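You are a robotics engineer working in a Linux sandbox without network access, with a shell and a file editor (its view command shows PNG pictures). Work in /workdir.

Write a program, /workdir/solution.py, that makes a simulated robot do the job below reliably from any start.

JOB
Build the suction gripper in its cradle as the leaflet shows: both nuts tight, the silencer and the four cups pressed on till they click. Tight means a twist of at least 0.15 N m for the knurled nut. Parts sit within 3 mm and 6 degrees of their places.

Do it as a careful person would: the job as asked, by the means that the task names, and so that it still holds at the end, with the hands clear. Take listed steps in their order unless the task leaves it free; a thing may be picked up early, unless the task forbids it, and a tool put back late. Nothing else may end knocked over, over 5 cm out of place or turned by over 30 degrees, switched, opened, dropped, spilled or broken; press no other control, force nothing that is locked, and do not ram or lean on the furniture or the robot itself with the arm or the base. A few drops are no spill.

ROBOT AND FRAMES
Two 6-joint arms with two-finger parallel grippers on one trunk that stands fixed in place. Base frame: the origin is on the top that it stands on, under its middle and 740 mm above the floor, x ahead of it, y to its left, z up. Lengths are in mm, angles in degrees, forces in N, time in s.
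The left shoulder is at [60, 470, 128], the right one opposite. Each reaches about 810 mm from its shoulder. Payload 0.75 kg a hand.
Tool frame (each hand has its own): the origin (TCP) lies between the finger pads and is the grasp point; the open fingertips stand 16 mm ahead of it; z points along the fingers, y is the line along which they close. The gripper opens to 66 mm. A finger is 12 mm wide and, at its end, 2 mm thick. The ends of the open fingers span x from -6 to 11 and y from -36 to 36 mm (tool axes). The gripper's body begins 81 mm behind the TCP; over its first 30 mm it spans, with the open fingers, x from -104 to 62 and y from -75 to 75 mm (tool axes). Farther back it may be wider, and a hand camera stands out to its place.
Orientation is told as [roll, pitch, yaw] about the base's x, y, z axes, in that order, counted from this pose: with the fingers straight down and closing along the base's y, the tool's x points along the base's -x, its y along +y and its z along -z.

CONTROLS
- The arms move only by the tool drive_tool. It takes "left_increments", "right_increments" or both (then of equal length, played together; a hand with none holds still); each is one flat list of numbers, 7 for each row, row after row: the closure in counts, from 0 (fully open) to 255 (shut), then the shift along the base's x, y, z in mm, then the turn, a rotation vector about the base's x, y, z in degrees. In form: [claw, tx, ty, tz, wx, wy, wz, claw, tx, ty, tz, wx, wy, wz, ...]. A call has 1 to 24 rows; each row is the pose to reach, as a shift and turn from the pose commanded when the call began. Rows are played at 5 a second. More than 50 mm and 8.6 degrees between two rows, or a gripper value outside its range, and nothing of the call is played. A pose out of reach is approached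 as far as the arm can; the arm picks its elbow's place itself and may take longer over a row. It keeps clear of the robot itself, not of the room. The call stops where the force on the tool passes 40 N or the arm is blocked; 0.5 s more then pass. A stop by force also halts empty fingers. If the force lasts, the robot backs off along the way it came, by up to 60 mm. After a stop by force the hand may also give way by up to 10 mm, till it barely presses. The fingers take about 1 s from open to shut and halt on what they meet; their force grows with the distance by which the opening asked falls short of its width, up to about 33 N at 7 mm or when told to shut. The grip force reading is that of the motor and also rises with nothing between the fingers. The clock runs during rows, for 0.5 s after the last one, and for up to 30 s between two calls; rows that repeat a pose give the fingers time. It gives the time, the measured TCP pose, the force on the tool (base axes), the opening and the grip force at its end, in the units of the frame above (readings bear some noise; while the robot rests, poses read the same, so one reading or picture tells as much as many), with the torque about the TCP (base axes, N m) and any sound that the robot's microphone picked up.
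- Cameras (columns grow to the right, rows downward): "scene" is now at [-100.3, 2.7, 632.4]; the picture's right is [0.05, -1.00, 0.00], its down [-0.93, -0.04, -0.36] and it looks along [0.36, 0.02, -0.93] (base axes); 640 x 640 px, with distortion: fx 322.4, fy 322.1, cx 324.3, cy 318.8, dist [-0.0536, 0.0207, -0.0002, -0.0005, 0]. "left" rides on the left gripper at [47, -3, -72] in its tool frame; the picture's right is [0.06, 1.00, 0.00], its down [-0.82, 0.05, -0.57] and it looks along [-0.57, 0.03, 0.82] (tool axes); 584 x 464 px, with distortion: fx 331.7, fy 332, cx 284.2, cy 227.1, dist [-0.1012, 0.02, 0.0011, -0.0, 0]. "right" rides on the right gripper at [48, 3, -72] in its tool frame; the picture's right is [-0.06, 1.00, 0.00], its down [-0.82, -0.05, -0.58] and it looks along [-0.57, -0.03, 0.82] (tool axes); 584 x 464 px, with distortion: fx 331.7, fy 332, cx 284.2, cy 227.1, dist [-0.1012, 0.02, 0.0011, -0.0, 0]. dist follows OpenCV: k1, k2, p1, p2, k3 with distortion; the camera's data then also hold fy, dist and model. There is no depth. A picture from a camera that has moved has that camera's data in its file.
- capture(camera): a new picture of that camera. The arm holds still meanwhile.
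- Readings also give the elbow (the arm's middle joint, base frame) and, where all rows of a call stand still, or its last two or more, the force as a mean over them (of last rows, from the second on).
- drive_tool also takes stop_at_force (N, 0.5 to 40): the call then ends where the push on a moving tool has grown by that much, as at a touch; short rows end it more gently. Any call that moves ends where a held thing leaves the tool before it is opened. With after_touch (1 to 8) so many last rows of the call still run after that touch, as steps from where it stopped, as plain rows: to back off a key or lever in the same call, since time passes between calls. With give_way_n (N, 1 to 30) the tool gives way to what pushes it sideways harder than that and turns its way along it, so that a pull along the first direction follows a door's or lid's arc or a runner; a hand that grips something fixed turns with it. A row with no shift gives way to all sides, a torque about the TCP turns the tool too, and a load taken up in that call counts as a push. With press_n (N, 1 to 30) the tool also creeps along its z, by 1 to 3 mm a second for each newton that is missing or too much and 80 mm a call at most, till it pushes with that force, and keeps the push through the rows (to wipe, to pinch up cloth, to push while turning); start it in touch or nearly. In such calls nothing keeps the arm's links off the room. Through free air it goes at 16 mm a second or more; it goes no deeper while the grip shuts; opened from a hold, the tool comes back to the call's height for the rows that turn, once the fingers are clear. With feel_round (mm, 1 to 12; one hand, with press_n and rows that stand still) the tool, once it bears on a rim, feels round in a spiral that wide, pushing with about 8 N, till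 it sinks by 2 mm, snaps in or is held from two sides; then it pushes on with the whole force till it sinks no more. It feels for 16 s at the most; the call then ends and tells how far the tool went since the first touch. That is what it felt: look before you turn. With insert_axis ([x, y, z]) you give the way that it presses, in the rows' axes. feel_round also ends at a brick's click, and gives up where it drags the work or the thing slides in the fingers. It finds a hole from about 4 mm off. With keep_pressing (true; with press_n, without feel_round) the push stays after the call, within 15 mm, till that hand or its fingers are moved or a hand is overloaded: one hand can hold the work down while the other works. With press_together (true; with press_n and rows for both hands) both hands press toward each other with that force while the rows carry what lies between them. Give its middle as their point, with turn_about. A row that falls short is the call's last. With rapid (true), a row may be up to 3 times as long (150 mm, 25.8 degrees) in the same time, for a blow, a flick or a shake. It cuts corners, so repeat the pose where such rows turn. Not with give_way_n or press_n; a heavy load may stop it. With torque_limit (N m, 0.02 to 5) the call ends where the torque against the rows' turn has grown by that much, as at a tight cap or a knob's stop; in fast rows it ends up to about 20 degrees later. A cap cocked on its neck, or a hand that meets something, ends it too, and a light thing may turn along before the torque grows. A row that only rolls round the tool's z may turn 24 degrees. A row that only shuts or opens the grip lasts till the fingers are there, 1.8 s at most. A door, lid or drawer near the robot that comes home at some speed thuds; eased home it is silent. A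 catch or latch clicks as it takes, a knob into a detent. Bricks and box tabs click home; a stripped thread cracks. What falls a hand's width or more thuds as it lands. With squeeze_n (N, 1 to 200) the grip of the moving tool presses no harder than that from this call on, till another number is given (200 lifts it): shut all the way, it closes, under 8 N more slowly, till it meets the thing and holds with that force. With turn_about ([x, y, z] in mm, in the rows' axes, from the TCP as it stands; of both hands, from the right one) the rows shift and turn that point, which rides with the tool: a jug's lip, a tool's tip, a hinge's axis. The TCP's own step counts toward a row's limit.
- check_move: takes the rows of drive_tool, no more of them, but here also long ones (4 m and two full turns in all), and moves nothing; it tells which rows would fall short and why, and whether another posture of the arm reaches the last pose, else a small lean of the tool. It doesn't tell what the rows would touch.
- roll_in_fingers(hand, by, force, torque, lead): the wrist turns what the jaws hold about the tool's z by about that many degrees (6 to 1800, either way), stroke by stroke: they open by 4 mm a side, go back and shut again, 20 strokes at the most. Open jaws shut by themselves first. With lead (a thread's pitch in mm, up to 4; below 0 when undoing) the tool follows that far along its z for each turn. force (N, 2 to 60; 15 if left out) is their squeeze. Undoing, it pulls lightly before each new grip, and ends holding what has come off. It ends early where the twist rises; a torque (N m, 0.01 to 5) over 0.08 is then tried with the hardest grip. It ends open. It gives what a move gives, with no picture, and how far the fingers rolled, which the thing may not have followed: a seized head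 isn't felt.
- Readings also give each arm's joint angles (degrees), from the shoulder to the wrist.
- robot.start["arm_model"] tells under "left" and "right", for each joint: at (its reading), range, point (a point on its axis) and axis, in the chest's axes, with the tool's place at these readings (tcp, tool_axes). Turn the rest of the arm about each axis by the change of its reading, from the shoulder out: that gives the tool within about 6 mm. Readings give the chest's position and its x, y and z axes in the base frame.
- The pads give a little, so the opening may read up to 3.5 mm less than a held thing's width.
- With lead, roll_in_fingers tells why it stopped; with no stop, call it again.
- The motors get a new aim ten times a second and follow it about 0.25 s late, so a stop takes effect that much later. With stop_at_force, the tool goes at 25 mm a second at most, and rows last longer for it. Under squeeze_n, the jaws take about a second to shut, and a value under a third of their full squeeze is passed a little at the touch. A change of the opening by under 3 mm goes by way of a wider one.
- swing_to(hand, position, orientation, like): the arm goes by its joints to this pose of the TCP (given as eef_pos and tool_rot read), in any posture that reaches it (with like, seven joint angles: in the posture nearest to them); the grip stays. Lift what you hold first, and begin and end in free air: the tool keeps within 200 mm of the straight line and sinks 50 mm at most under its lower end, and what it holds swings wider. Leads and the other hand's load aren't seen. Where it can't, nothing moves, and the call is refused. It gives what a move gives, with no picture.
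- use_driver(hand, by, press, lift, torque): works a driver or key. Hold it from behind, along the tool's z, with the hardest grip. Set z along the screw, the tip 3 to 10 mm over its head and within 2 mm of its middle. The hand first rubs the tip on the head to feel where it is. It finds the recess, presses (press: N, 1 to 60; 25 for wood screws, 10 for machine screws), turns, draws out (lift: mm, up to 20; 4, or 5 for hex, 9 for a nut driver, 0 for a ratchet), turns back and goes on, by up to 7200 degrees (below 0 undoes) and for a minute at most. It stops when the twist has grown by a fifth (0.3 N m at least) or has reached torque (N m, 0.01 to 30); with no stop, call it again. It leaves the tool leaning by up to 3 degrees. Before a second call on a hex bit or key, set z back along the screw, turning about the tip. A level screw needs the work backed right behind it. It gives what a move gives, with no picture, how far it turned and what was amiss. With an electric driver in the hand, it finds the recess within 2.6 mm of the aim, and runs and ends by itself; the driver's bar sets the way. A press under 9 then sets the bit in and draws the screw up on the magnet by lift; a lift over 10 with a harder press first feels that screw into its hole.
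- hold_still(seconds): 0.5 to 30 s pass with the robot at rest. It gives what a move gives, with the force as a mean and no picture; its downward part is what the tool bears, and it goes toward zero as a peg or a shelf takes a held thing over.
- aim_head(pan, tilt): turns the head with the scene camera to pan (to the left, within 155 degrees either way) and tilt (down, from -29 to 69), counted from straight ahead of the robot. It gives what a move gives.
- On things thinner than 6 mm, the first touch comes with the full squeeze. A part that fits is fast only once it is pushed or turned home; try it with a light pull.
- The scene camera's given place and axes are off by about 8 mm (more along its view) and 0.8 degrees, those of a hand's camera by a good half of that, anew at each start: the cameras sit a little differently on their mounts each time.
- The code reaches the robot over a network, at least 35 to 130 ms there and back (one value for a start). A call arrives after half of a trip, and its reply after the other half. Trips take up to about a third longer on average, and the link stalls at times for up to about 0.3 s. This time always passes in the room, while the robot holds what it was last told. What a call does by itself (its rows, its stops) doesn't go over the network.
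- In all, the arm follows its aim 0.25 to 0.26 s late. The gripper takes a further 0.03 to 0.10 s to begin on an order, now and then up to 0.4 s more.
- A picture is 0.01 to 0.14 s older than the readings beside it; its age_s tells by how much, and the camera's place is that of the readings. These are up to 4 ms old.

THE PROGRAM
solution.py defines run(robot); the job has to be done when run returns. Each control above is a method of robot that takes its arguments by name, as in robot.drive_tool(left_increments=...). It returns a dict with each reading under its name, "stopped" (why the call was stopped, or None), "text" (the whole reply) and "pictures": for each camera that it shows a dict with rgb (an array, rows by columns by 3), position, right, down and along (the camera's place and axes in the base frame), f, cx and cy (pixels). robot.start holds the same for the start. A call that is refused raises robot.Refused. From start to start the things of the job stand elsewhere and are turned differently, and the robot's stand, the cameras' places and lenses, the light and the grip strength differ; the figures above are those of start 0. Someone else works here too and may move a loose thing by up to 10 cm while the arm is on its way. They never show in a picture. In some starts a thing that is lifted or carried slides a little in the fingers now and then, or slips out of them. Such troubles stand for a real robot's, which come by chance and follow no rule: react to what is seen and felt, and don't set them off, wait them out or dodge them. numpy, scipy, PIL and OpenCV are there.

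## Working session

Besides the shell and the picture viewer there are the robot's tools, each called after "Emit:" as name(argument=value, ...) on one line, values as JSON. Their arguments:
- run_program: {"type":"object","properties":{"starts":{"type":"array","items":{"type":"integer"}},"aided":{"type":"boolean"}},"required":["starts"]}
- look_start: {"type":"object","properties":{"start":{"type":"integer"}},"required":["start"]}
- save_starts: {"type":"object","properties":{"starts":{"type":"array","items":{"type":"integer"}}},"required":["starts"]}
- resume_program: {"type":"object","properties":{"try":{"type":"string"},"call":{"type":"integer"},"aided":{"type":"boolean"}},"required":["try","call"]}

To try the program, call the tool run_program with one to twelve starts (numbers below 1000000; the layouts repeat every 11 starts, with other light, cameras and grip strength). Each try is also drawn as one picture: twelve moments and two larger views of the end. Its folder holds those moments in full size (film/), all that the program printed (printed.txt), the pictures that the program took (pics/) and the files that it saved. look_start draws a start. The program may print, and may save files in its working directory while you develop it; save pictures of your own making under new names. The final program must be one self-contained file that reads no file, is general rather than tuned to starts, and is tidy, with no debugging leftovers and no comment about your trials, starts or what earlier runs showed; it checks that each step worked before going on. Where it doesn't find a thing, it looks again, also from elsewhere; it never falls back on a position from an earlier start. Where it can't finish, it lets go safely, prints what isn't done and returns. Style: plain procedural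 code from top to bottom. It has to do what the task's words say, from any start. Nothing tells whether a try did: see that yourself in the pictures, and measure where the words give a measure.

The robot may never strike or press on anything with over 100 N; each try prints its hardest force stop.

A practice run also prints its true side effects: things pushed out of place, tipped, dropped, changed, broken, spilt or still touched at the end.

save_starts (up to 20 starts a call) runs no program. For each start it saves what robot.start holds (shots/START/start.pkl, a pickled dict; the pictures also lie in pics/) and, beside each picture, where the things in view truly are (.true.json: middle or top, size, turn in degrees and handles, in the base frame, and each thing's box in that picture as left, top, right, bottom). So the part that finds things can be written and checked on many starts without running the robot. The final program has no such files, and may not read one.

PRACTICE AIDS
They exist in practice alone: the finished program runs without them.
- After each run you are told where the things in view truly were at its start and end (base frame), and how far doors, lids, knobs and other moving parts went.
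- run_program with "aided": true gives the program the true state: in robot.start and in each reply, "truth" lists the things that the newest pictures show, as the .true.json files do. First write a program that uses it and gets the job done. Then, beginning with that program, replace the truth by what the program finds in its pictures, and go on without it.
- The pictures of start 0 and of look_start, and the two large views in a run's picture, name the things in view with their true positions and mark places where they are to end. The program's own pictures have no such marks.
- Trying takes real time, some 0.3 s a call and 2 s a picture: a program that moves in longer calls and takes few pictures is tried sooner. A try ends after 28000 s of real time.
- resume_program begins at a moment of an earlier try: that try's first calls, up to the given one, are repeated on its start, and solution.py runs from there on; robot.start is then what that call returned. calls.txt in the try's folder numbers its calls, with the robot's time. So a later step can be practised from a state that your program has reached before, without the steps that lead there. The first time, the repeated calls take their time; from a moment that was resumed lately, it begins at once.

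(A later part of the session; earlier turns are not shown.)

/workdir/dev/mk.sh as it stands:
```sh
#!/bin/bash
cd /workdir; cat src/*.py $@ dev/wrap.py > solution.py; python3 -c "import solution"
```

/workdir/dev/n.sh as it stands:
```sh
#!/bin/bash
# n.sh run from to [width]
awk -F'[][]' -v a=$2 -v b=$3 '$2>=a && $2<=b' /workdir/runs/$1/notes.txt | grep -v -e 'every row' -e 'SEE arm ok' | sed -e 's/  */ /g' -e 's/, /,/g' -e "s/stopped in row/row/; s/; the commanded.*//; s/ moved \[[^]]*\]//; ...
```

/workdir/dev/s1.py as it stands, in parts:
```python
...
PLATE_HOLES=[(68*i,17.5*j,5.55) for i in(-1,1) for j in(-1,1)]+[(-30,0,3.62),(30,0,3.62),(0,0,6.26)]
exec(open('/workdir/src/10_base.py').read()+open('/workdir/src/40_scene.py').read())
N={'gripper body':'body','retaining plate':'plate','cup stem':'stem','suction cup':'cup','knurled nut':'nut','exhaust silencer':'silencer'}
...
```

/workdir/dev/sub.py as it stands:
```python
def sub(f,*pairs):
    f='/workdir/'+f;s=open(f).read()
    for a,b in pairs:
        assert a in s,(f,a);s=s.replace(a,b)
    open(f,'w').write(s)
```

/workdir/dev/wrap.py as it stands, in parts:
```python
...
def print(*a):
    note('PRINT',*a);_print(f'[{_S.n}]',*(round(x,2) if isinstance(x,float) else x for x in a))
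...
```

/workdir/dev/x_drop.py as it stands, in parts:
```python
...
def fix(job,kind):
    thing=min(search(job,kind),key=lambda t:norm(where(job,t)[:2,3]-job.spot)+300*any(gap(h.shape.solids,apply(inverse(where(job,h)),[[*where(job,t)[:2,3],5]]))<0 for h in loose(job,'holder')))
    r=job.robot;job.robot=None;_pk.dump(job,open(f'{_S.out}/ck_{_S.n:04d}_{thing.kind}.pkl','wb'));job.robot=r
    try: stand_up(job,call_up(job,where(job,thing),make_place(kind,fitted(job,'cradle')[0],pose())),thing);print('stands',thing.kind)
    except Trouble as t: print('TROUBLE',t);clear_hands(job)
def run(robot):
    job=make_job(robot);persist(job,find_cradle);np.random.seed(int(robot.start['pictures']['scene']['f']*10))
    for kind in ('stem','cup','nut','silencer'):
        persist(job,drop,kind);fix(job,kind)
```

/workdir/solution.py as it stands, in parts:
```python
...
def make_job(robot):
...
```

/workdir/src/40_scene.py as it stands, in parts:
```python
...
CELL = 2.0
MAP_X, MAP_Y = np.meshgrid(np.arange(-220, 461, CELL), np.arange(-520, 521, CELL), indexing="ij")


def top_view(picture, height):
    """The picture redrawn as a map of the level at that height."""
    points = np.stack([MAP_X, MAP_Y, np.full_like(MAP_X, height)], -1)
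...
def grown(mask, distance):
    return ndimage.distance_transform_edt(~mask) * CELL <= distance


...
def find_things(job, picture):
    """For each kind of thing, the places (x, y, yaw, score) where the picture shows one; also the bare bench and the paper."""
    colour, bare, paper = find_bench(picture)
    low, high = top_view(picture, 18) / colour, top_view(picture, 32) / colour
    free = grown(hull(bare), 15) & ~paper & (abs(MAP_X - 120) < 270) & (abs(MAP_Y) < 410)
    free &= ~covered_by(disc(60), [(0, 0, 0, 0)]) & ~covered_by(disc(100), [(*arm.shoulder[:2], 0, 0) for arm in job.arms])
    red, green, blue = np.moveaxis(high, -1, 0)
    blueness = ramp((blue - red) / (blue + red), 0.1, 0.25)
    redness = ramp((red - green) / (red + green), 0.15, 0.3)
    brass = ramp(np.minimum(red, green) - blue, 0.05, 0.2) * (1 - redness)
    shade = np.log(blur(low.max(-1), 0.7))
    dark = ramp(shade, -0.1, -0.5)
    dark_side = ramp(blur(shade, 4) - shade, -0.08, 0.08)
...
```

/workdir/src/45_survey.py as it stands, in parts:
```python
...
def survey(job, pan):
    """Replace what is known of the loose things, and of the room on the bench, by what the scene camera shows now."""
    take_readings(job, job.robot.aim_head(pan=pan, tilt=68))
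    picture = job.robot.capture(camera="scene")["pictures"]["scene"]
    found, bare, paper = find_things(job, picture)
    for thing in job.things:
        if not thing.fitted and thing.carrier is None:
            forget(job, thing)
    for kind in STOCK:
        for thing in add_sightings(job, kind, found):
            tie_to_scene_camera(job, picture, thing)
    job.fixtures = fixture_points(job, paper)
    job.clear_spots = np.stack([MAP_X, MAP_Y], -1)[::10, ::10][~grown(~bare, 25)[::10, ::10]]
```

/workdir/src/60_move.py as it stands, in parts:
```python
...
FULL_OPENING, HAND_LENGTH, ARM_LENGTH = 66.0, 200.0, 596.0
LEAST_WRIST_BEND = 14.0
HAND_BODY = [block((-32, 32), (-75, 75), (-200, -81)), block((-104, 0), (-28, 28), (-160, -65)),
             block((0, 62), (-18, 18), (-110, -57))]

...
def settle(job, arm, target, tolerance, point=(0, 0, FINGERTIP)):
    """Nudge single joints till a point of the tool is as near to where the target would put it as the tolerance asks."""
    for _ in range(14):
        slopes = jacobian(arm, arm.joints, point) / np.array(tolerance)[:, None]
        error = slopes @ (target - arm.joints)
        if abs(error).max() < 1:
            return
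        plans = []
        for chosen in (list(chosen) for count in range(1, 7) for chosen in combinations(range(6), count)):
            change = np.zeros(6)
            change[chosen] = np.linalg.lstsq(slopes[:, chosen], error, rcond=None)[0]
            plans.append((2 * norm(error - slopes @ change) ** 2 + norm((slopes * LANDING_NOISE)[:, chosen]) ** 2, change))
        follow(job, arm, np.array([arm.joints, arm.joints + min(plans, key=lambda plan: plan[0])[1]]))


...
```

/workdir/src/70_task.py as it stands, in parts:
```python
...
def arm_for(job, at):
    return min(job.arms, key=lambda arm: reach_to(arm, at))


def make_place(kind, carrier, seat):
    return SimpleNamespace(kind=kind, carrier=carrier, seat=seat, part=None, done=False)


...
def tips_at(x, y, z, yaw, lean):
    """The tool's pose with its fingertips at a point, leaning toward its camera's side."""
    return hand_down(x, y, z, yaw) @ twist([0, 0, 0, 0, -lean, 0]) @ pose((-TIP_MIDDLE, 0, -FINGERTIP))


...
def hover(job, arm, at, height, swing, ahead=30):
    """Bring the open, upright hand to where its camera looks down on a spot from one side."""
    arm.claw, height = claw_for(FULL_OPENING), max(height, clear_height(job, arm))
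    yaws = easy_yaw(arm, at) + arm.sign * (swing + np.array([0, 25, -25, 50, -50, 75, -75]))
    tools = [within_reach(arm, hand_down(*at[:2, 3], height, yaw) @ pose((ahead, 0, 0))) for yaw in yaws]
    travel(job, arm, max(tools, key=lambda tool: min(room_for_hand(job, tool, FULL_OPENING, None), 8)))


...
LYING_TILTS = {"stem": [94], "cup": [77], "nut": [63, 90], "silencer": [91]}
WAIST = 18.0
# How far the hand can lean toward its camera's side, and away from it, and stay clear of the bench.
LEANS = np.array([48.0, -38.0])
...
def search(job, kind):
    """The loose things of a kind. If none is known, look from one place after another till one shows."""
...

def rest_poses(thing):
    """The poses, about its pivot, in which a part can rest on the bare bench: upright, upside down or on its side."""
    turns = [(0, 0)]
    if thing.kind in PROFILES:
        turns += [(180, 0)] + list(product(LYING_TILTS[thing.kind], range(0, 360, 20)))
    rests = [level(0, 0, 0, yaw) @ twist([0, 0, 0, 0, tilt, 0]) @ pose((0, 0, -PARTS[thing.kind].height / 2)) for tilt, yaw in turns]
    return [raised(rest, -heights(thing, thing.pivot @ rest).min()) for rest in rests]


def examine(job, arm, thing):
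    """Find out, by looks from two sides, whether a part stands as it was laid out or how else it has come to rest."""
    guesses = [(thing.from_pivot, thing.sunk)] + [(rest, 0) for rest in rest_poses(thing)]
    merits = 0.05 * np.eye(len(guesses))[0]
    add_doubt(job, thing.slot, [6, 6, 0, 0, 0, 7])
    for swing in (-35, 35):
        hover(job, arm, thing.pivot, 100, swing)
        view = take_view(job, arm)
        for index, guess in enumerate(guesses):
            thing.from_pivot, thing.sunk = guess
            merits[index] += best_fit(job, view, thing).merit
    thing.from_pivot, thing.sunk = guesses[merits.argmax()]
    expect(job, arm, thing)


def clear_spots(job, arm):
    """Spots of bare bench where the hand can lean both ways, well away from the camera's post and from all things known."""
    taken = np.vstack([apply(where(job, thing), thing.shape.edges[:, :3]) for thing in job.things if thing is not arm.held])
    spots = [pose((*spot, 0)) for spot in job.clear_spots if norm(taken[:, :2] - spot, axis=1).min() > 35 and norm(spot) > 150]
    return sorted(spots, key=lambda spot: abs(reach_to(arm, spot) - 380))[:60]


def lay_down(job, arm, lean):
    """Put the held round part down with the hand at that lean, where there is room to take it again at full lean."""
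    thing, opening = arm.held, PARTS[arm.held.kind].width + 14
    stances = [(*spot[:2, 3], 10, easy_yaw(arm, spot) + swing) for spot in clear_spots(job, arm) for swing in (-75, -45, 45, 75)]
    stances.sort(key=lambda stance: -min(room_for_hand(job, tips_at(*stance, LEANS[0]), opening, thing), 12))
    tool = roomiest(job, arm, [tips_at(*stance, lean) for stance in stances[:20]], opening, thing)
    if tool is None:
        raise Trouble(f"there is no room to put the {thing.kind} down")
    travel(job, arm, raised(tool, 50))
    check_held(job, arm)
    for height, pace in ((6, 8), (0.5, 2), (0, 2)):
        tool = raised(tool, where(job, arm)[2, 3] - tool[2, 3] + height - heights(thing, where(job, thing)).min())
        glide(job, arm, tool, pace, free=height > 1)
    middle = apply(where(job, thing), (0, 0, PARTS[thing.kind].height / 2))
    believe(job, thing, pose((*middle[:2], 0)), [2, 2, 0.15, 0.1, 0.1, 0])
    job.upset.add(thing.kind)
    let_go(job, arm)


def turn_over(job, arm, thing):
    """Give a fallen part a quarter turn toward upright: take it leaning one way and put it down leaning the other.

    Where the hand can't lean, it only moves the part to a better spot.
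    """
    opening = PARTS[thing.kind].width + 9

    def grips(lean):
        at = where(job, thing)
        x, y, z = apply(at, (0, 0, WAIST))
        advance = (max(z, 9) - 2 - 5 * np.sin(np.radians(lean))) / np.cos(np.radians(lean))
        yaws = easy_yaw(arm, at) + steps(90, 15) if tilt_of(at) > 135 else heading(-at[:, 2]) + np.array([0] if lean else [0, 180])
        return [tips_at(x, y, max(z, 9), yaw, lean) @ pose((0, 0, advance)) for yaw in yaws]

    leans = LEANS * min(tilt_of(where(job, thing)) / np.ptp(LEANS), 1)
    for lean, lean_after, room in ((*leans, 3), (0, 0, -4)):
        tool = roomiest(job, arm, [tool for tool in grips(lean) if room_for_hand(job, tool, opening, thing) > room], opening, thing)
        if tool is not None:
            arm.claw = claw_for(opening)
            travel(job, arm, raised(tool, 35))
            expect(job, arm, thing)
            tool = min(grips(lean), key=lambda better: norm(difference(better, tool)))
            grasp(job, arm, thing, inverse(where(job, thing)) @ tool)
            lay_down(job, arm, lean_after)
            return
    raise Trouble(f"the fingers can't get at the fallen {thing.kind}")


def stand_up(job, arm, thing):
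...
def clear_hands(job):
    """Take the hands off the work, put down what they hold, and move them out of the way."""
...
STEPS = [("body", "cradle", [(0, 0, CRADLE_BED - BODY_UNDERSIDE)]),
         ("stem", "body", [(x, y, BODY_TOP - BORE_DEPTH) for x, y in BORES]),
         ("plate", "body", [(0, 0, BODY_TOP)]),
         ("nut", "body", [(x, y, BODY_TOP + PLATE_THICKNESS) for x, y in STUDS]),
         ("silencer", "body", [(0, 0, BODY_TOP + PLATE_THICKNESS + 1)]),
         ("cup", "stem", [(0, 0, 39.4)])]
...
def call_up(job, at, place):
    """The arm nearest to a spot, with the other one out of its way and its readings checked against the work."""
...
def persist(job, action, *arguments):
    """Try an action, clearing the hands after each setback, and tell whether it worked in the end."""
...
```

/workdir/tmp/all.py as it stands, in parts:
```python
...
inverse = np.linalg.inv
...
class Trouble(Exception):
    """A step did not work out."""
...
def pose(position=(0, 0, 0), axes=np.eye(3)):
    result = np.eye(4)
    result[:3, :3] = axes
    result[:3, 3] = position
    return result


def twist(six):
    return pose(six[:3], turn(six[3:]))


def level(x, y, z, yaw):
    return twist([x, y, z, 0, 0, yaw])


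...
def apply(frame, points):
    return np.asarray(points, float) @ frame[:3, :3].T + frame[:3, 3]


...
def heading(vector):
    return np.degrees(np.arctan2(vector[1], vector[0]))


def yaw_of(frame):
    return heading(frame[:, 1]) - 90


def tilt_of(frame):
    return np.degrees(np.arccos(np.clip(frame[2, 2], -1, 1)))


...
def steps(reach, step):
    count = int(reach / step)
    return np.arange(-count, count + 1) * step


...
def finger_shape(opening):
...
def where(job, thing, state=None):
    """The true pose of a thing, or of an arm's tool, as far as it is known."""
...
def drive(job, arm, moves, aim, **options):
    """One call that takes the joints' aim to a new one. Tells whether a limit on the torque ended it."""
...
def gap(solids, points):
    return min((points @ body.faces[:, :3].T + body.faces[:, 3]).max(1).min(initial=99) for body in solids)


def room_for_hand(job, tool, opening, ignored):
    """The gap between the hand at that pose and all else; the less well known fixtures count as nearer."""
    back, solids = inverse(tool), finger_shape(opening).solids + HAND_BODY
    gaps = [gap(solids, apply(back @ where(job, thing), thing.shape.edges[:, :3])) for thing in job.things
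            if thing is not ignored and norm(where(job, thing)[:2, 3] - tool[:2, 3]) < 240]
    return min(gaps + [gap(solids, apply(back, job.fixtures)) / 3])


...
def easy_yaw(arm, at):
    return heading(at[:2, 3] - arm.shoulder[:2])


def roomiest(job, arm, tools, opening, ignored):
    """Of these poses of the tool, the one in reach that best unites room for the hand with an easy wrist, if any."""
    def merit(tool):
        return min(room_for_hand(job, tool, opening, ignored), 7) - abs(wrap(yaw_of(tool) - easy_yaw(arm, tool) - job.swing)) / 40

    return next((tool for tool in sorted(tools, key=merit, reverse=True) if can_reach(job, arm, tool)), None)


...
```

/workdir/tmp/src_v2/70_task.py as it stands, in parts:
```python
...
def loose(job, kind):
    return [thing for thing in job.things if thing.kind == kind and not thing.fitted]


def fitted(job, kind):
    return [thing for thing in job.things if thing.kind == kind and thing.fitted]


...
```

```bash
cd /workdir && PYTHONPATH=dev python3 - <<'E'
from sub import sub
sub('src/70_task.py',
('''WAIST = 18.0
''','''# Where the fingers can take a fallen part, counted from its foot; a leaning hand needs the first of these places.
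WAISTS = {"stem": [18, 30], "cup": [18], "nut": [18], "silencer": [18, 7, 25]}
'''),
('hover(job, arm, thing.pivot, 100, swing)','hover(job, arm, thing.pivot, 100, swing + job.swing)'),
('''    tool = roomiest(job, arm, [tips_at(*stance, lean) for stance in stances[:20]], opening, thing)
''','''    # To be stood up, a lying part has to point toward the hand's camera.
    half_turn = 180 * ((inverse(where(job, arm)) @ where(job, thing))[0, 2] < -0.8)
    tool = roomiest(job, arm, [tips_at(x, y, z, yaw + half_turn, lean) for x, y, z, yaw in stances[:20]], opening, thing)
'''),
('''        x, y, z = apply(at, (0, 0, WAIST))
        advance = (max(z, 9) - 2 - 5 * np.sin(np.radians(lean))) / np.cos(np.radians(lean))
        yaws = easy_yaw(arm, at) + steps(90, 15) if tilt_of(at) > 135 else heading(-at[:, 2]) + np.array([0] if lean else [0, 180])
        return [tips_at(x, y, max(z, 9), yaw, lean) @ pose((0, 0, advance)) for yaw in yaws]
''','''        yaws = easy_yaw(arm, at) + steps(90, 15) if tilt_of(at) > 135 else heading(-at[:, 2]) + np.array([0] if lean else [0, 180])
        tools = []
        for waist in WAISTS[thing.kind][:1 if lean else None]:
            x, y, z = apply(at, (0, 0, waist))
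            advance = (max(z, 9) - 2 - 5 * np.sin(np.radians(lean))) / np.cos(np.radians(lean))
            tools += [tips_at(x, y, max(z, 9), yaw, lean) @ pose((0, 0, advance)) for yaw in yaws]
        return tools
'''),
('(0, 0, -4)):','(0, 0, -1)):'))
E
python3 - <<'E'
s=open('/workdir/dev/x_drop.py').read()
s=s.replace("""    try: stand_up(job,call_up(job,where(job,thing),make_place(kind,fitted(job,'cradle')[0],pose())),thing);print('stands',thing.kind)
    except Trouble as t: print('TROUBLE',t);clear_hands(job)
""","""    stand_up(job,call_up(job,where(job,thing),make_place(kind,fitted(job,'cradle')[0],pose())),thing);print('stands',thing.kind)
""").replace("persist(job,drop,kind);fix(job,kind)","persist(job,drop,kind)\n        if not persist(job,fix,kind): print('FAILED',kind);persist(job,clear_hands)")
open('/workdir/dev/x_drop.py','w').write(s)
E
cat src/*.py > tmp/sol_new.py; python3 - <<'E'
import pickle,sys,importlib.util,numpy as np
sp=importlib.util.spec_from_file_location('m','/workdir/tmp/sol_new.py'); m=importlib.util.module_from_spec(sp); sp.loader.exec_module(m)
np.set_printoptions(precision=1,suppress=True)
job=pickle.load(open('/workdir/runs/028_start4/ck_0405_silencer.pkl','rb'))
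for t in job.things:
    if t.kind in('holder','silencer','cup'): print(t.kind,m.where(job,t)[:3,3],round(m.yaw_of(m.where(job,t))))
th=m.loose(job,'silencer')[0]
at=m.level(168.6,-252.7,9.1,-122.7)@m.twist([0,0,0,0,91,0])
print(at[:3,2])
for w in (18,7,25):
    x,y,z=m.apply(at,(0,0,w))
    print(w,[round(m.room_for_hand(job,m.tips_at(x,y,9,yaw,0)@m.pose((0,0,7)),25,th),1) for yaw in m.heading(-at[:,2])+np.array([0,180])])
E
```

```text
holder [  40.3 -243.4    0. ] -264
holder [ 123.8 -284.2    0. ] 88
cup [ 126.4 -220.     8. ] 0
cup [ 128.3 -314.3    8. ] 0
cup [ 127.1 -360.4    8. ] 0
silencer [ 157.5 -259.7    0. ] 0
[-0.5 -0.8 -0. ]
18 [np.float64(-2.3), np.float64(-2.3)]
7 [np.float64(-0.4), np.float64(-1.5)]
25 [np.float64(-1.6), np.float64(-0.3)]
```

```bash
cd /workdir && PYTHONPATH=dev python3 - <<'E'
from sub import sub
sub('src/70_task.py',
('''def turn_over(job, arm, thing):
''','''def room_on_bench(job, tool, opening, ignored):
    """The room for a hand that reaches down to the bench, where its thin fingertips might land in the midst of a thing."""
    tips = apply(tool, finger_shape(opening).edges[:, :3])
    gaps = [gap(thing.shape.solids, apply(inverse(where(job, thing)), tips)) for thing in job.things if thing is not ignored]
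    return min(gaps + [room_for_hand(job, tool, opening, ignored)])


def turn_over(job, arm, thing):
'''),
('if room_for_hand(job, tool, opening, thing) > room]','if room_on_bench(job, tool, opening, thing) > room]'))
E
cat src/*.py > tmp/sol_new.py; python3 - <<'E'
import pickle,sys,importlib.util,numpy as np,time
sp=importlib.util.spec_from_file_location('m','/workdir/tmp/sol_new.py'); m=importlib.util.module_from_spec(sp); sp.loader.exec_module(m)
job=pickle.load(open('/workdir/runs/028_start4/ck_0405_silencer.pkl','rb'))
th=m.loose(job,'silencer')[0]
at=m.level(168.6,-252.7,9.1,-122.7)@m.twist([0,0,0,0,91,0]);t=time.time()
for w in (18,7,25):
    x,y,z=m.apply(at,(0,0,w))
    print(w,[float(round(m.room_on_bench(job,m.tips_at(x,y,9,yaw,0)@m.pose((0,0,7)),25,th),1)) for yaw in m.heading(-at[:,2])+np.array([0,180])])
print(time.time()-t)
E
dev/mk.sh dev/x_drop.py && echo built
```

```text
18 [-4.4, -2.3]
7 [-0.7, -1.5]
25 [-6.7, -5.0]
0.03064584732055664
built
```

Emit:
run_program(starts=[2,3,4,8,12], aided=true)

```text
start 2: the program ran to its end; ended at 1167 s after 522 calls; force stops 0; side effects: none; picture: runs/029_start2/film.png
truly, at the start (base frame, mm): gripper body middle [235.0, -185.0, 27.0], turned 74.0 degrees; retaining plate middle [-1.0, -172.0, 19.0], turned 73.0 degrees; cup stem middle [207.0, 196.0, 30.0], turned 82.0 degrees; cup stem middle [214.0, 241.0, 30.0], turned 82.0 degrees; cup stem middle [220.0, 285.0, 30.0], turned 82.0 degrees; cup stem middle [226.0, 330.0, 30.0], turned 82.0 degrees; suction cup middle [110.0, 205.0, 20.0], turned 85.0 degrees; suction cup middle [114.0, 252.0, 20.0], turned 85.0 degrees; suction cup middle [118.0, 300.0, 20.0], turned 85.0 degrees; suction cup middle [123.0, 348.0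, 20.0], turned 85.0 degrees; knurled nut middle [28.0, 131.0, 10.0], turned 102.0 degrees; knurled nut middle [-67.0, 175.0, 10.0], turned 52.0 degrees; exhaust silencer middle [8.0, 240.0, 15.0], turned 77.0 degrees; stem holder middle [217.0, 263.0, 8.0], turned 82.0 degrees; cup holder middle [116.0, 276.0, 7.0], turned 85.0 degrees
truly, at the end (base frame, mm): gripper body middle [235.0, -185.0, 27.0], turned 74.0 degrees; retaining plate middle [-1.0, -172.0, 19.0], turned 73.0 degrees; cup stem middle [271.0, 39.0, 24.0], turned 159.0 degrees; cup stem middle [213.0, 241.0, 30.0], turned 82.0 degrees; cup stem middle [220.0, 286.0, 30.0], turned 82.0 degrees; cup stem middle [226.0, 330.0, 30.0], turned 82.0 degrees; suction cup middle [268.0, 91.0, 12.0], turned -93.0 degrees; suction cup middle [114.0, 254.0, 20.0], turned 85.0 degrees; suction cup middle [118.0, 302.0, 20.0], turned 85.0 degrees; suction cup middle [123.0, 349.0, 20.0], turned 85.0 degrees; knurled nut middle [28.0, 131.0, 10.0], turned 102.0 degrees; knurled nut middle [275.0, 492.0, 10.0], turned 35.0 degrees; exhaust silencer middle [273.0, 432.0, 15.0], turned 75.0 degrees; stem holder middle [216.0, 263.0, 8.0], turned 82.0 degrees; cup holder middle [116.0, 278.0, 7.0], turned 85.0 degrees
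[99] Setback: the fingers missed the stem
[122] Setback: the fingers missed the stem
[145] Setback: the fingers missed the stem
[168] Setback: the fingers missed the stem
[210] stands stem
[300] stands cup
[386] stands nut
[522] stands silencer
calls 522 robot s 1161.0 real s 1285

start 3: the program ran to its end; ended at 931 s after 384 calls; force stops 0; side effects: none; picture: runs/029_start3/film.png
truly, at the start (base frame, mm): gripper body middle [71.0, 280.0, 27.0], turned -85.0 degrees; retaining plate middle [152.0, 256.0, 19.0], turned -96.0 degrees; cup stem middle [41.0, -160.0, 30.0], turned -117.0 degrees; cup stem middle [20.0, -200.0, 30.0], turned -117.0 degrees; cup stem middle [0.0, -240.0, 30.0], turned -117.0 degrees; cup stem middle [-21.0, -280.0, 30.0], turned -117.0 degrees; suction cup middle [119.0, -150.0, 20.0], turned -90.0 degrees; suction cup middle [119.0, -198.0, 20.0], turned -90.0 degrees; suction cup middle [120.0, -246.0, 20.0], turned -90.0 degrees; suction cup middle [120.0, -294.0, 20.0], turned -90.0 degrees; knurled nut middle [184.0, -126.0, 10.0], turned -94.0 degrees; knurled nut middle [101.0, -98.0, 10.0], turned -82.0 degrees; exhaust silencer middle [231.0, -284.0, 15.0], turned -113.0 degrees; black antistatic tote middle [500.0, 480.0, 28.0], turned -92.0 degrees; price list book middle [500.0, -370.0, 8.0], turned -96.0 degrees; black antistatic tote middle [500.0, -740.0, 28.0], turned -86.0 degrees
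truly, at the end (base frame, mm): gripper body middle [71.0, 280.0, 27.0], turned -85.0 degrees; retaining plate middle [152.0, 256.0, 19.0], turned -96.0 degrees; cup stem middle [41.0, -160.0, 30.0], turned -117.0 degrees; cup stem middle [20.0, -200.0, 30.0], turned -117.0 degrees; cup stem middle [0.0, -240.0, 30.0], turned -117.0 degrees; cup stem middle [417.0, -517.0, 24.0], turned -19.0 degrees; suction cup middle [261.0, -243.0, 12.0], turned -82.0 degrees; suction cup middle [119.0, -198.0, 20.0], turned -90.0 degrees; suction cup middle [120.0, -246.0, 20.0], turned -90.0 degrees; suction cup middle [120.0, -294.0, 20.0], turned -90.0 degrees; knurled nut middle [184.0, -126.0, 10.0], turned -94.0 degrees; knurled nut middle [162.0, -146.0, 11.0], turned 24.0 degrees; exhaust silencer middle [321.0, -340.0, 15.0], turned 5.0 degrees; cup holder middle [119.0, -222.0, 7.0], turned -90.0 degrees; price list book middle [500.0, -370.0, 8.0], turned -96.0 degrees; black antistatic tote middle [500.0, 480.0, 28.0], turned -92.0 degrees
[100] Setback: the fingers missed the stem
[122] Setback: the fingers missed the stem
[164] stands stem
[257] stands cup
[286] Setback: the fingers can't get at the fallen nut
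[296] stands nut
[384] stands silencer
calls 384 robot s 924.7 real s 1029

start 4: the program ran to its end; ended at 1152 s after 439 calls; force stops 0; side effects: none; picture: runs/029_start4/film.png
truly, at the start (base frame, mm): gripper body middle [12.0, 159.0, 27.0], turned -64.0 degrees; retaining plate middle [189.0, 214.0, 19.0], turned -94.0 degrees; cup stem middle [31.0, -178.0, 30.0], turned -84.0 degrees; cup stem middle [36.0, -222.0, 30.0], turned -84.0 degrees; cup stem middle [41.0, -267.0, 30.0], turned -84.0 degrees; cup stem middle [45.0, -312.0, 30.0], turned -84.0 degrees; suction cup middle [127.0, -219.0, 20.0], turned -91.0 degrees; suction cup middle [127.0, -267.0, 20.0], turned -91.0 degrees; suction cup middle [126.0, -315.0, 20.0], turned -91.0 degrees; suction cup middle [125.0, -363.0, 20.0], turned -91.0 degrees; knurled nut middle [207.0, -212.0, 10.0], turned -88.0 degrees; knurled nut middle [310.0, -284.0, 10.0], turned -61.0 degrees; exhaust silencer middle [240.0, -340.0, 15.0], turned -63.0 degrees; price list book middle [500.0, -470.0, 8.0], turned -96.0 degrees; black antistatic tote middle [500.0, 380.0, 28.0], turned -92.0 degrees; cup holder middle [126.0, -291.0, 7.0], turned -91.0 degrees
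truly, at the end (base frame, mm): gripper body middle [12.0, 159.0, 27.0], turned -64.0 degrees; retaining plate middle [189.0, 214.0, 19.0], turned -94.0 degrees; cup stem middle [360.0, -549.0, 6.0], turned 52.0 degrees; cup stem middle [36.0, -222.0, 30.0], turned -84.0 degrees; cup stem middle [41.0, -267.0, 30.0], turned -84.0 degrees; cup stem middle [45.0, -312.0, 30.0], turned -84.0 degrees; suction cup middle [127.0, -219.0, 20.0], turned -91.0 degrees; suction cup middle [336.0, -530.0, 15.0], turned -105.0 degrees; suction cup middle [126.0, -315.0, 20.0], turned -91.0 degrees; suction cup middle [125.0, -363.0, 20.0], turned -91.0 degrees; knurled nut middle [157.0, -339.0, 10.0], turned 15.0 degrees; knurled nut middle [310.0, -284.0, 10.0], turned -61.0 degrees; exhaust silencer middle [343.0, -402.0, 15.0], turned 171.0 degrees; price list book middle [500.0, -470.0, 8.0], turned -96.0 degrees; cup holder middle [126.0, -291.0, 7.0], turned -91.0 degrees; black antistatic tote middle [500.0, 380.0, 28.0], turned -92.0 degrees
[116] stands stem
[212] Setback: the cup is not where it was seen
[226] stands cup
[260] Setback: the fingers can't get at the fallen nut
[276] Setback: the fingers can't get at the fallen nut
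[289] Setback: the fingers can't get at the fallen nut
[304] Setback: the fingers can't get at the fallen nut
[318] Setback: the fingers can't get at the fallen nut
[332] Setback: the fingers can't get at the fallen nut
[347] Setback: the fingers can't get at the fallen nut
[347] FAILED nut
[439] stands silencer
calls 439 robot s 1145.6 real s 1244

start 8: the program ran to its end; ended at 839 s after 361 calls; force stops 0; side effects: none; picture: runs/029_start8/film.png
truly, at the start (base frame, mm): gripper body middle [45.0, 241.0, 27.0], turned -93.0 degrees; retaining plate middle [188.0, 322.0, 19.0], turned -95.0 degrees; cup stem middle [43.0, -165.0, 30.0], turned -110.0 degrees; cup stem middle [27.0, -208.0, 30.0], turned -110.0 degrees; cup stem middle [12.0, -250.0, 30.0], turned -110.0 degrees; cup stem middle [-3.0, -292.0, 30.0], turned -110.0 degrees; suction cup middle [108.0, -134.0, 20.0], turned -85.0 degrees; suction cup middle [112.0, -182.0, 20.0], turned -85.0 degrees; suction cup middle [116.0, -230.0, 20.0], turned -85.0 degrees; suction cup middle [120.0, -278.0, 20.0], turned -85.0 degrees; knurled nut middle [230.0, -53.0, 10.0], turned -115.0 degrees; knurled nut middle [176.0, -191.0, 10.0], turned -99.0 degrees; exhaust silencer middle [293.0, -175.0, 15.0], turned -126.0 degrees; leaflet middle [451.0, 93.0, 133.0], turned -105.0 degrees; cup holder middle [114.0, -206.0, 7.0], turned -85.0 degrees; stem holder middle [20.0, -229.0, 8.0], turned -110.0 degrees
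truly, at the end (base frame, mm): gripper body middle [45.0, 241.0, 27.0], turned -93.0 degrees; retaining plate middle [188.0, 322.0, 19.0], turned -95.0 degrees; cup stem middle [43.0, -166.0, 30.0], turned -110.0 degrees; cup stem middle [28.0, -208.0, 30.0], turned -110.0 degrees; cup stem middle [12.0, -250.0, 30.0], turned -110.0 degrees; cup stem middle [447.0, -556.0, 5.0], turned -171.0 degrees; suction cup middle [381.0, -266.0, 12.0], turned -34.0 degrees; suction cup middle [112.0, -182.0, 20.0], turned -85.0 degrees; suction cup middle [116.0, -230.0, 20.0], turned -85.0 degrees; suction cup middle [120.0, -278.0, 20.0], turned -85.0 degrees; knurled nut middle [230.0, -53.0, 10.0], turned -115.0 degrees; knurled nut middle [302.0, -244.0, 10.0], turned 21.0 degrees; exhaust silencer middle [362.0, -325.0, 15.0], turned -154.0 degrees; price list book middle [500.0, -370.0, 8.0], turned -96.0 degrees; cup holder middle [114.0, -206.0, 7.0], turned -85.0 degrees; black antistatic tote middle [500.0, 480.0, 28.0], turned -92.0 degrees
[122] stands stem
[213] stands cup
[272] stands nut
[361] stands silencer
calls 361 robot s 833.4 real s 935

start 12: the program ran to its end; ended at 1006 s after 451 calls; force stops 0; side effects: none; picture: runs/029_start12/film.png
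truly, at the start (base frame, mm): gripper body middle [56.0, 191.0, 27.0], turned -111.0 degrees; retaining plate middle [201.0, 228.0, 19.0], turned -82.0 degrees; cup stem middle [-17.0, -136.0, 30.0], turned -73.0 degrees; cup stem middle [-4.0, -179.0, 30.0], turned -73.0 degrees; cup stem middle [9.0, -222.0, 30.0], turned -73.0 degrees; cup stem middle [23.0, -265.0, 30.0], turned -73.0 degrees; suction cup middle [141.0, -156.0, 20.0], turned -94.0 degrees; suction cup middle [137.0, -204.0, 20.0], turned -94.0 degrees; suction cup middle [134.0, -252.0, 20.0], turned -94.0 degrees; suction cup middle [131.0, -300.0, 20.0], turned -94.0 degrees; knurled nut middle [170.0, -96.0, 10.0], turned -93.0 degrees; knurled nut middle [236.0, -92.0, 10.0], turned -75.0 degrees; exhaust silencer middle [74.0, -205.0, 15.0], turned -87.0 degrees; black antistatic tote middle [500.0, 480.0, 28.0], turned -92.0 degrees; plate rest middle [201.0, 228.0, 8.0], turned 8.0 degrees; price list book middle [500.0, -370.0, 8.0], turned -96.0 degrees
truly, at the end (base frame, mm): gripper body middle [56.0, 191.0, 27.0], turned -111.0 degrees; retaining plate middle [201.0, 228.0, 19.0], turned -82.0 degrees; cup stem middle [364.0, -399.0, 24.0], turned -66.0 degrees; cup stem middle [-4.0, -179.0, 30.0], turned -73.0 degrees; cup stem middle [10.0, -222.0, 30.0], turned -73.0 degrees; cup stem middle [23.0, -265.0, 30.0], turned -73.0 degrees; suction cup middle [140.0, -156.0, 20.0], turned -94.0 degrees; suction cup middle [137.0, -204.0, 20.0], turned -94.0 degrees; suction cup middle [134.0, -252.0, 20.0], turned -94.0 degrees; suction cup middle [346.0, -495.0, 12.0], turned 28.0 degrees; knurled nut middle [309.0, -381.0, 10.0], turned -69.0 degrees; knurled nut middle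 [236.0, -92.0, 10.0], turned -75.0 degrees; exhaust silencer middle [306.0, -520.0, 15.0], turned 101.0 degrees; price list book middle [500.0, -370.0, 8.0], turned -96.0 degrees; black antistatic tote middle [500.0, 480.0, 28.0], turned -92.0 degrees; cup holder middle [135.0, -228.0, 7.0], turned -94.0 degrees
[121] stands stem
[226] stands cup
[362] stands nut
[451] stands silencer
calls 451 robot s 1000.0 real s 1115
```

```bash
cd /workdir && grep -h -B1 "missed the stem" runs/029_start2/notes.txt runs/029_start3/notes.txt | grep -o " w [0-9.]*" | tr '\n' ' '; grep -h "turn_over/grasp/set_fingers" runs/029_start*/notes.txt | grep -o " w [0-9.]*" | sort -k2 -n | tr '\n' ' '; echo
PYTHONPATH=dev python3 - <<'E'
from sub import sub
sub('src/70_task.py',('"stem": [18, 30]','"stem": [21, 30]'))
sub('src/40_scene.py',
('''indexing="ij")


def top_view''','''indexing="ij")
WORK_AREA = (abs(MAP_X - 120) < 270) & (abs(MAP_Y) < 410)


def top_view'''),
('& ~paper & (abs(MAP_X - 120) < 270) & (abs(MAP_Y) < 410)','& ~paper & WORK_AREA'))
sub('src/45_survey.py',('[~grown(~bare, 25)[::10, ::10]]','[~grown(~(bare & WORK_AREA), 25)[::10, ::10]]'))
E
cat src/*.py > solution.py; python3 - <<'E'
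import pickle,numpy as np,solution as m
from types import SimpleNamespace as N
for s in range(11):
    st=pickle.load(open(f'shots/{s}/start.pkl','rb'))
    job=m.make_job(N(start=st,aim_head=lambda **k:st,capture=lambda **k:st)); m.survey(job,0)
    arm=m.arm_for(job,m.where(job,m.loose(job,'cup')[0]))
    sp=m.clear_spots(job,arm)
    r=sorted((m.room_for_hand(job,m.tips_at(*p[:2,3],10,m.easy_yaw(arm,p)+w,48),38,None) for p in sp for w in(-75,-45,45,75)),reverse=True)
    print(s,arm.side,len(job.things),len(sp),round(r[0]),round(r[19]))
E
```

```text
 w 12.5  w 12.5  w 12.5  w 12.5  w 12.5  w 12.5  w 8.5  w 8.5  w 8.6  w 8.6  w 8.6  w 8.6  w 8.7  w 8.7  w 10.4  w 11.2  w 12.5  w 12.5  w 12.5  w 12.5  w 12.5  w 12.5  w 14.3  w 14.5  w 14.5  w 14.8  w 14.8  w 14.8  w 14.8  w 15.7  w 15.8  w 16.8  w 21.9  w 22.1  w 22.3  w 22.3  w 22.3  w 22.3  w 22.3  w 22.3  w 22.5  w 22.6  w 23.0  w 23.1  w 23.4  w 23.4  w 23.5  w 23.5 
0 left 16 60 33 20
1 right 16 60 25 16
2 left 16 60 33 33
3 right 16 60 14 9
4 right 16 60 12 6
5 left 16 60 33 31
6 left 16 60 32 18
7 right 16 60 16 10
8 right 16 60 25 17
9 left 16 60 30 16
10 right 16 60 33 24
```

```bash
cd /workdir && cat > dev/x_drop2.py <<'E'
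def run(robot):
    job=make_job(robot);persist(job,find_cradle);np.random.seed(int(robot.start['pictures']['scene']['f']*10))
    persist(job,do_step,*STEPS[0]);persist(job,drop,'stem');print('stems',persist(job,do_step,*STEPS[1]));persist(job,clear_hands)
E
dev/mk.sh dev/x_drop.py dev/x_drop2.py && echo built
```

```text
built
```

Emit:
run_program(starts=[2,3,4], aided=true)

```text
start 2: the program ran to its end; ended at 718 s after 387 calls; force stops 1, the hardest at 40 N; side effects: none; picture: runs/030_start2/film.png
truly, at the start (base frame, mm): gripper body middle [235.0, -185.0, 27.0], turned 74.0 degrees; retaining plate middle [-1.0, -172.0, 19.0], turned 73.0 degrees; cup stem middle [207.0, 196.0, 30.0], turned 82.0 degrees; cup stem middle [214.0, 241.0, 30.0], turned 82.0 degrees; cup stem middle [220.0, 285.0, 30.0], turned 82.0 degrees; cup stem middle [226.0, 330.0, 30.0], turned 82.0 degrees; suction cup middle [110.0, 205.0, 20.0], turned 85.0 degrees; suction cup middle [114.0, 252.0, 20.0], turned 85.0 degrees; suction cup middle [118.0, 300.0, 20.0], turned 85.0 degrees; suction cup middle [123.0, 348.0, 20.0], turned 85.0 degrees; knurled nut middle [28.0, 131.0, 10.0], turned 102.0 degrees; knurled nut middle [-67.0, 175.0, 10.0], turned 52.0 degrees; exhaust silencer middle [8.0, 240.0, 15.0], turned 77.0 degrees; stem holder middle [217.0, 263.0, 8.0], turned 82.0 degrees; cup holder middle [116.0, 276.0, 7.0], turned 85.0 degrees
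truly, at the end (base frame, mm): gripper body middle [115.0, 0.0, 39.0], turned 90.0 degrees; retaining plate middle [-1.0, -172.0, 19.0], turned 73.0 degrees; cup stem middle [132.0, -68.0, 66.0], turned 109.0 degrees; cup stem middle [97.0, -67.0, 66.0], turned 6.0 degrees; cup stem middle [132.0, 68.0, 66.0], turned 23.0 degrees; cup stem middle [97.0, 68.0, 66.0], turned 35.0 degrees; suction cup middle [110.0, 205.0, 20.0], turned 85.0 degrees; suction cup middle [114.0, 252.0, 20.0], turned 85.0 degrees; suction cup middle [118.0, 300.0, 20.0], turned 85.0 degrees; suction cup middle [123.0, 348.0, 20.0], turned 85.0 degrees; knurled nut middle [28.0, 131.0, 10.0], turned 102.0 degrees; knurled nut middle [-67.0, 175.0, 10.0], turned 52.0 degrees; exhaust silencer middle [8.0, 240.0, 15.0], turned 77.0 degrees; stem holder middle [215.0, 267.0, 8.0], turned 82.0 degrees; cup holder middle [116.0, 276.0, 7.0], turned 85.0 degrees
[230] Setback: stopped in row 4 (left hand): the force on the tool passed its limit at 40 N (the readings are from after the stop); the commanded pose is now the measured one
[383] stems True
calls 387 robot s 718.4 real s 804

start 3: the program ran to its end; ended at 664 s after 340 calls; force stops 0; side effects: none; picture: runs/030_start3/film.png
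truly, at the start (base frame, mm): gripper body middle [71.0, 280.0, 27.0], turned -85.0 degrees; retaining plate middle [152.0, 256.0, 19.0], turned -96.0 degrees; cup stem middle [41.0, -160.0, 30.0], turned -117.0 degrees; cup stem middle [20.0, -200.0, 30.0], turned -117.0 degrees; cup stem middle [0.0, -240.0, 30.0], turned -117.0 degrees; cup stem middle [-21.0, -280.0, 30.0], turned -117.0 degrees; suction cup middle [119.0, -150.0, 20.0], turned -90.0 degrees; suction cup middle [119.0, -198.0, 20.0], turned -90.0 degrees; suction cup middle [120.0, -246.0, 20.0], turned -90.0 degrees; suction cup middle [120.0, -294.0, 20.0], turned -90.0 degrees; knurled nut middle [184.0, -126.0, 10.0], turned -94.0 degrees; knurled nut middle [101.0, -98.0, 10.0], turned -82.0 degrees; exhaust silencer middle [231.0, -284.0, 15.0], turned -113.0 degrees; black antistatic tote middle [500.0, 480.0, 28.0], turned -92.0 degrees; price list book middle [500.0, -370.0, 8.0], turned -96.0 degrees; black antistatic tote middle [500.0, -740.0, 28.0], turned -86.0 degrees
truly, at the end (base frame, mm): gripper body middle [135.0, 49.0, 39.0], turned -90.0 degrees; retaining plate middle [152.0, 256.0, 19.0], turned -96.0 degrees; cup stem middle [152.0, 118.0, 66.0], turned -177.0 degrees; cup stem middle [152.0, -18.0, 66.0], turned 179.0 degrees; cup stem middle [117.0, -19.0, 66.0], turned -172.0 degrees; cup stem middle [117.0, 118.0, 66.0], turned -39.0 degrees; suction cup middle [119.0, -150.0, 20.0], turned -90.0 degrees; suction cup middle [119.0, -198.0, 20.0], turned -90.0 degrees; suction cup middle [120.0, -246.0, 20.0], turned -90.0 degrees; suction cup middle [120.0, -294.0, 20.0], turned -90.0 degrees; knurled nut middle [184.0, -126.0, 10.0], turned -94.0 degrees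; knurled nut middle [101.0, -98.0, 10.0], turned -82.0 degrees; exhaust silencer middle [231.0, -284.0, 15.0], turned -113.0 degrees; black antistatic tote middle [500.0, 480.0, 28.0], turned -92.0 degrees; price list book middle [500.0, -370.0, 8.0], turned -96.0 degrees; black antistatic tote middle [500.0, -740.0, 28.0], turned -86.0 degrees
[335] stems True
calls 340 robot s 663.9 real s 739

start 4: the program ran to its end; ended at 705 s after 358 calls; force stops 0; side effects: none; picture: runs/030_start4/film.png
truly, at the start (base frame, mm): gripper body middle [12.0, 159.0, 27.0], turned -64.0 degrees; retaining plate middle [189.0, 214.0, 19.0], turned -94.0 degrees; cup stem middle [31.0, -178.0, 30.0], turned -84.0 degrees; cup stem middle [36.0, -222.0, 30.0], turned -84.0 degrees; cup stem middle [41.0, -267.0, 30.0], turned -84.0 degrees; cup stem middle [45.0, -312.0, 30.0], turned -84.0 degrees; suction cup middle [127.0, -219.0, 20.0], turned -91.0 degrees; suction cup middle [127.0, -267.0, 20.0], turned -91.0 degrees; suction cup middle [126.0, -315.0, 20.0], turned -91.0 degrees; suction cup middle [125.0, -363.0, 20.0], turned -91.0 degrees; knurled nut middle [207.0, -212.0, 10.0], turned -88.0 degrees; knurled nut middle [310.0, -284.0, 10.0], turned -61.0 degrees; exhaust silencer middle [240.0, -340.0, 15.0], turned -63.0 degrees; price list book middle [500.0, -470.0, 8.0], turned -96.0 degrees; black antistatic tote middle [500.0, 380.0, 28.0], turned -92.0 degrees; cup holder middle [126.0, -291.0, 7.0], turned -91.0 degrees
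truly, at the end (base frame, mm): gripper body middle [134.0, -50.0, 39.0], turned -90.0 degrees; retaining plate middle [189.0, 214.0, 19.0], turned -94.0 degrees; cup stem middle [152.0, 18.0, 66.0], turned 165.0 degrees; cup stem middle [117.0, 18.0, 66.0], turned -97.0 degrees; cup stem middle [152.0, -119.0, 66.0], turned -104.0 degrees; cup stem middle [117.0, -118.0, 66.0], turned -88.0 degrees; suction cup middle [127.0, -219.0, 20.0], turned -91.0 degrees; suction cup middle [127.0, -267.0, 20.0], turned -91.0 degrees; suction cup middle [126.0, -315.0, 20.0], turned -91.0 degrees; suction cup middle [125.0, -363.0, 20.0], turned -91.0 degrees; knurled nut middle [207.0, -212.0, 10.0], turned -88.0 degrees; knurled nut middle [310.0, -284.0, 10.0], turned -61.0 degrees; exhaust silencer middle [240.0, -340.0, 15.0], turned -63.0 degrees; price list book middle [500.0, -470.0, 8.0], turned -96.0 degrees; black antistatic tote middle [500.0, 380.0, 28.0], turned -92.0 degrees; cup holder middle [126.0, -291.0, 7.0], turned -91.0 degrees
[288] Setback: the stem is not where it was seen
[353] stems True
calls 358 robot s 705.3 real s 781
```

```bash
cd /workdir && cat src/*.py > solution.py; dev/n.sh 030_start2 217 234 175; ls runs/030_start2/pics/*scene*.png
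```

```text
[217] SEE stem ok 0.93 at [228.66 244.09 0.09] yaw 0.2 tilt 0.2 slot [18.65 -1.93 0.09 0.19 -0.09 0.24] ERR [15.62 1.01 -6.41] t0 y81 0.1s
[218] fetch/grasp/glide/drive l [221.8,255.4,30.9] [1.3,-20.4,-5.6] F [0.8,-1.9,4.5] T 0.13 w 23.8 0.3 
[219] fetch/grasp/settle/drive l [221.9,255.3,30.6] [1.4,-20.2,-5.7] F [-2.3,3.3,11.4] T -0.01 w 23.8 0.0 
[220] fetch/grasp/settle/drive l [221.9,255.2,30.7] [1.6,-20.0,-5.7] F [-2.0,4.1,7.7] T -0.17 w 23.8 0.2 
[221] fetch/grasp/settle/drive l [221.9,255.1,30.6] [1.9,-20.0,-5.8] F [-3.9,4.8,17.5] T -0.2 w 23.8 0.1 
[222] fetch/grasp/settle/drive l [222.1,255.1,30.6] [1.7,-20.4,-5.6] F [-4.6,4.0,21.0] T -0.04 w 23.8 0.0 
[223] fetch/grasp/settle/drive l [222.2,254.9,30.5] [1.5,-19.8,-5.5] F [-3.4,2.0,20.6] T -0.06 w 23.8 0.1 
[224] fetch/grasp/settle/drive l [222.7,255.0,30.6] [1.2,-20.2,-5.4] F [-3.9,2.5,27.3] T 0.12 w 23.8 0.0 
[225] fetch/grasp/settle/drive l [222.8,255.0,30.7] [1.4,-20.4,-5.4] F [-2.0,6.6,22.7] T -0.14 w 23.8 0.0 
[226] fetch/grasp/settle/drive l [222.9,254.8,30.6] [1.5,-20.0,-5.4] F [-3.9,7.7,28.6] T -0.2 w 23.8 0.3 
[227] fetch/grasp/settle/drive l [222.9,254.9,30.6] [1.5,-20.4,-5.4] F [-1.5,5.2,29.0] T 0.02 w 23.8 0.1 
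[228] fetch/grasp/settle/drive l [223.0,254.8,30.6] [1.5,-20.3,-5.4] F [-2.0,8.1,31.1] T -0.17 w 23.8 0.2 
[229] fetch/grasp/settle/drive l [223.0,254.6,30.6] [1.6,-19.8,-5.5] F [-0.6,6.1,37.4] T -0.14 w 23.8 0.0 
[230] fetch/grasp/settle/drive l [222.7,254.3,30.5] [1.7,-19.9,-5.5] F [-1.4,0.7,5.5] T -0.07 w 23.8 0.1 {stopped: row 4 (left hand): the force on the tool passed its limit at
[230] PRINT Setback: row 4 (left hand): the force on the tool passed its limit at 40 N (the readings are from after the stop)
[231] clear_hands/relax/drive l [222.7,254.2,30.6] [1.7,-20.0,-5.5] F [-0.8,1.7,3.3] T 0.0 w 23.8 0.1 
[232] clear_hands/set_fingers/drive l [223.5,255.8,31.0] [2.0,-19.7,-5.5] F [-0.5,2.5,2.7] T -0.1 w 35.4 0.0 {squeeze_n: 200} 
[233] clear_hands/back_off/glide/drive l [221.1,256.1,72.5] [1.9,-18.8,-6.0] F [-0.3,0.1,-2.1] T 0.01 w 35.7 0.1 
[234] clear_hands/park/travel/glide/drive l [219.4,255.4,118.4] [2.0,-18.4,-6.5] F [-1.4,2.1,-2.5] T -0.04 w 35.7 0.1 
runs/030_start2/pics/000_scene.png
runs/030_start2/pics/007_scene.png
runs/030_start2/pics/111_scene.png
```

```bash
cd /workdir && python3 - <<'E'
import re,glob,collections,numpy as np
D=collections.defaultdict(list)
for f in glob.glob('runs/02[36]_*/notes.txt')+glob.glob('runs/029_*/notes.txt'):
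    for l in open(f):
        m=re.search(r'(\w+)/settle/drive.* F \[([^\]]*)\]',l)
        if m: D[m[1]].append(float(m[2].split(',')[2]))
for k,v in D.items(): print(k,len(v),np.sort(v)[-6:])
E
python3 - <<'E'
import pickle,numpy as np,solution as m
from types import SimpleNamespace as N
worst=[]
for s in range(31):
    st=pickle.load(open(f'shots/{s}/start.pkl','rb'))
    job=m.make_job(N(start=st,aim_head=lambda **k:st,capture=lambda **k:st)); m.survey(job,0)
    g=lambda t:min(m.gap(h.shape.solids,m.apply(m.inverse(m.where(job,h))@m.where(job,t)@m.inverse(t.from_pivot),[(0,0,1)])) for h in m.loose(job,'holder'))
    worst.append((s,round(max(g(t) for t in job.things if t.kind in('stem','cup'))),round(min(g(t) for t in job.things if t.kind in('nut','silencer')))))
print([w for w in worst if w[1]>=0 or w[2]<=0], max(w[1] for w in worst), min(w[2] for w in worst))
E
```

```text
grasp 652 [2.6 2.7 3.  3.1 3.1 3.6]
enter 1480 [3.7 4.  5.1 5.2 6.1 7.9]
screw_down 562 [2.5 2.5 2.6 2.9 5.1 5.2]
[] -5 27
```

```bash
cd /workdir && PYTHONPATH=dev python3 - <<'E'
from sub import sub
sub('src/70_task.py',
('''def rest_poses(thing):
    """The poses, about its pivot, in which a part can rest on the bare bench: upright, upside down or on its side."""
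    turns = [(0, 0)]
''','''def over_holder(job, thing):
    spot = [(*where(job, thing)[:2, 3], 1)]
    return any(gap(holder.shape.solids, apply(inverse(where(job, holder)), spot)) < 0 for holder in loose(job, "holder"))


def rest_poses(job, thing):
    """The poses, about its pivot, in which a part can rest on the bare bench: upright, upside down or on its side."""
    turns = [] if over_holder(job, thing) else [(0, 0)]
'''),
('in rest_poses(thing)]','in rest_poses(job, thing)]'))
sub('src/60_move.py',
('''        if abs(error).max() < 1:
            return
        plans = []
''','''        if abs(error).max() < 1:
            return
        if arm.force[2] > BEARING_FORCE:
            raise Trouble("the hand has come down on something")
        plans = []
'''),
('LEAST_WRIST_BEND = 14.0\n','LEAST_WRIST_BEND = 14.0\nBEARING_FORCE = 15.0\n'))
E
dev/mk.sh dev/x_drop.py dev/x_drop2.py && echo built
```

```text
built
```

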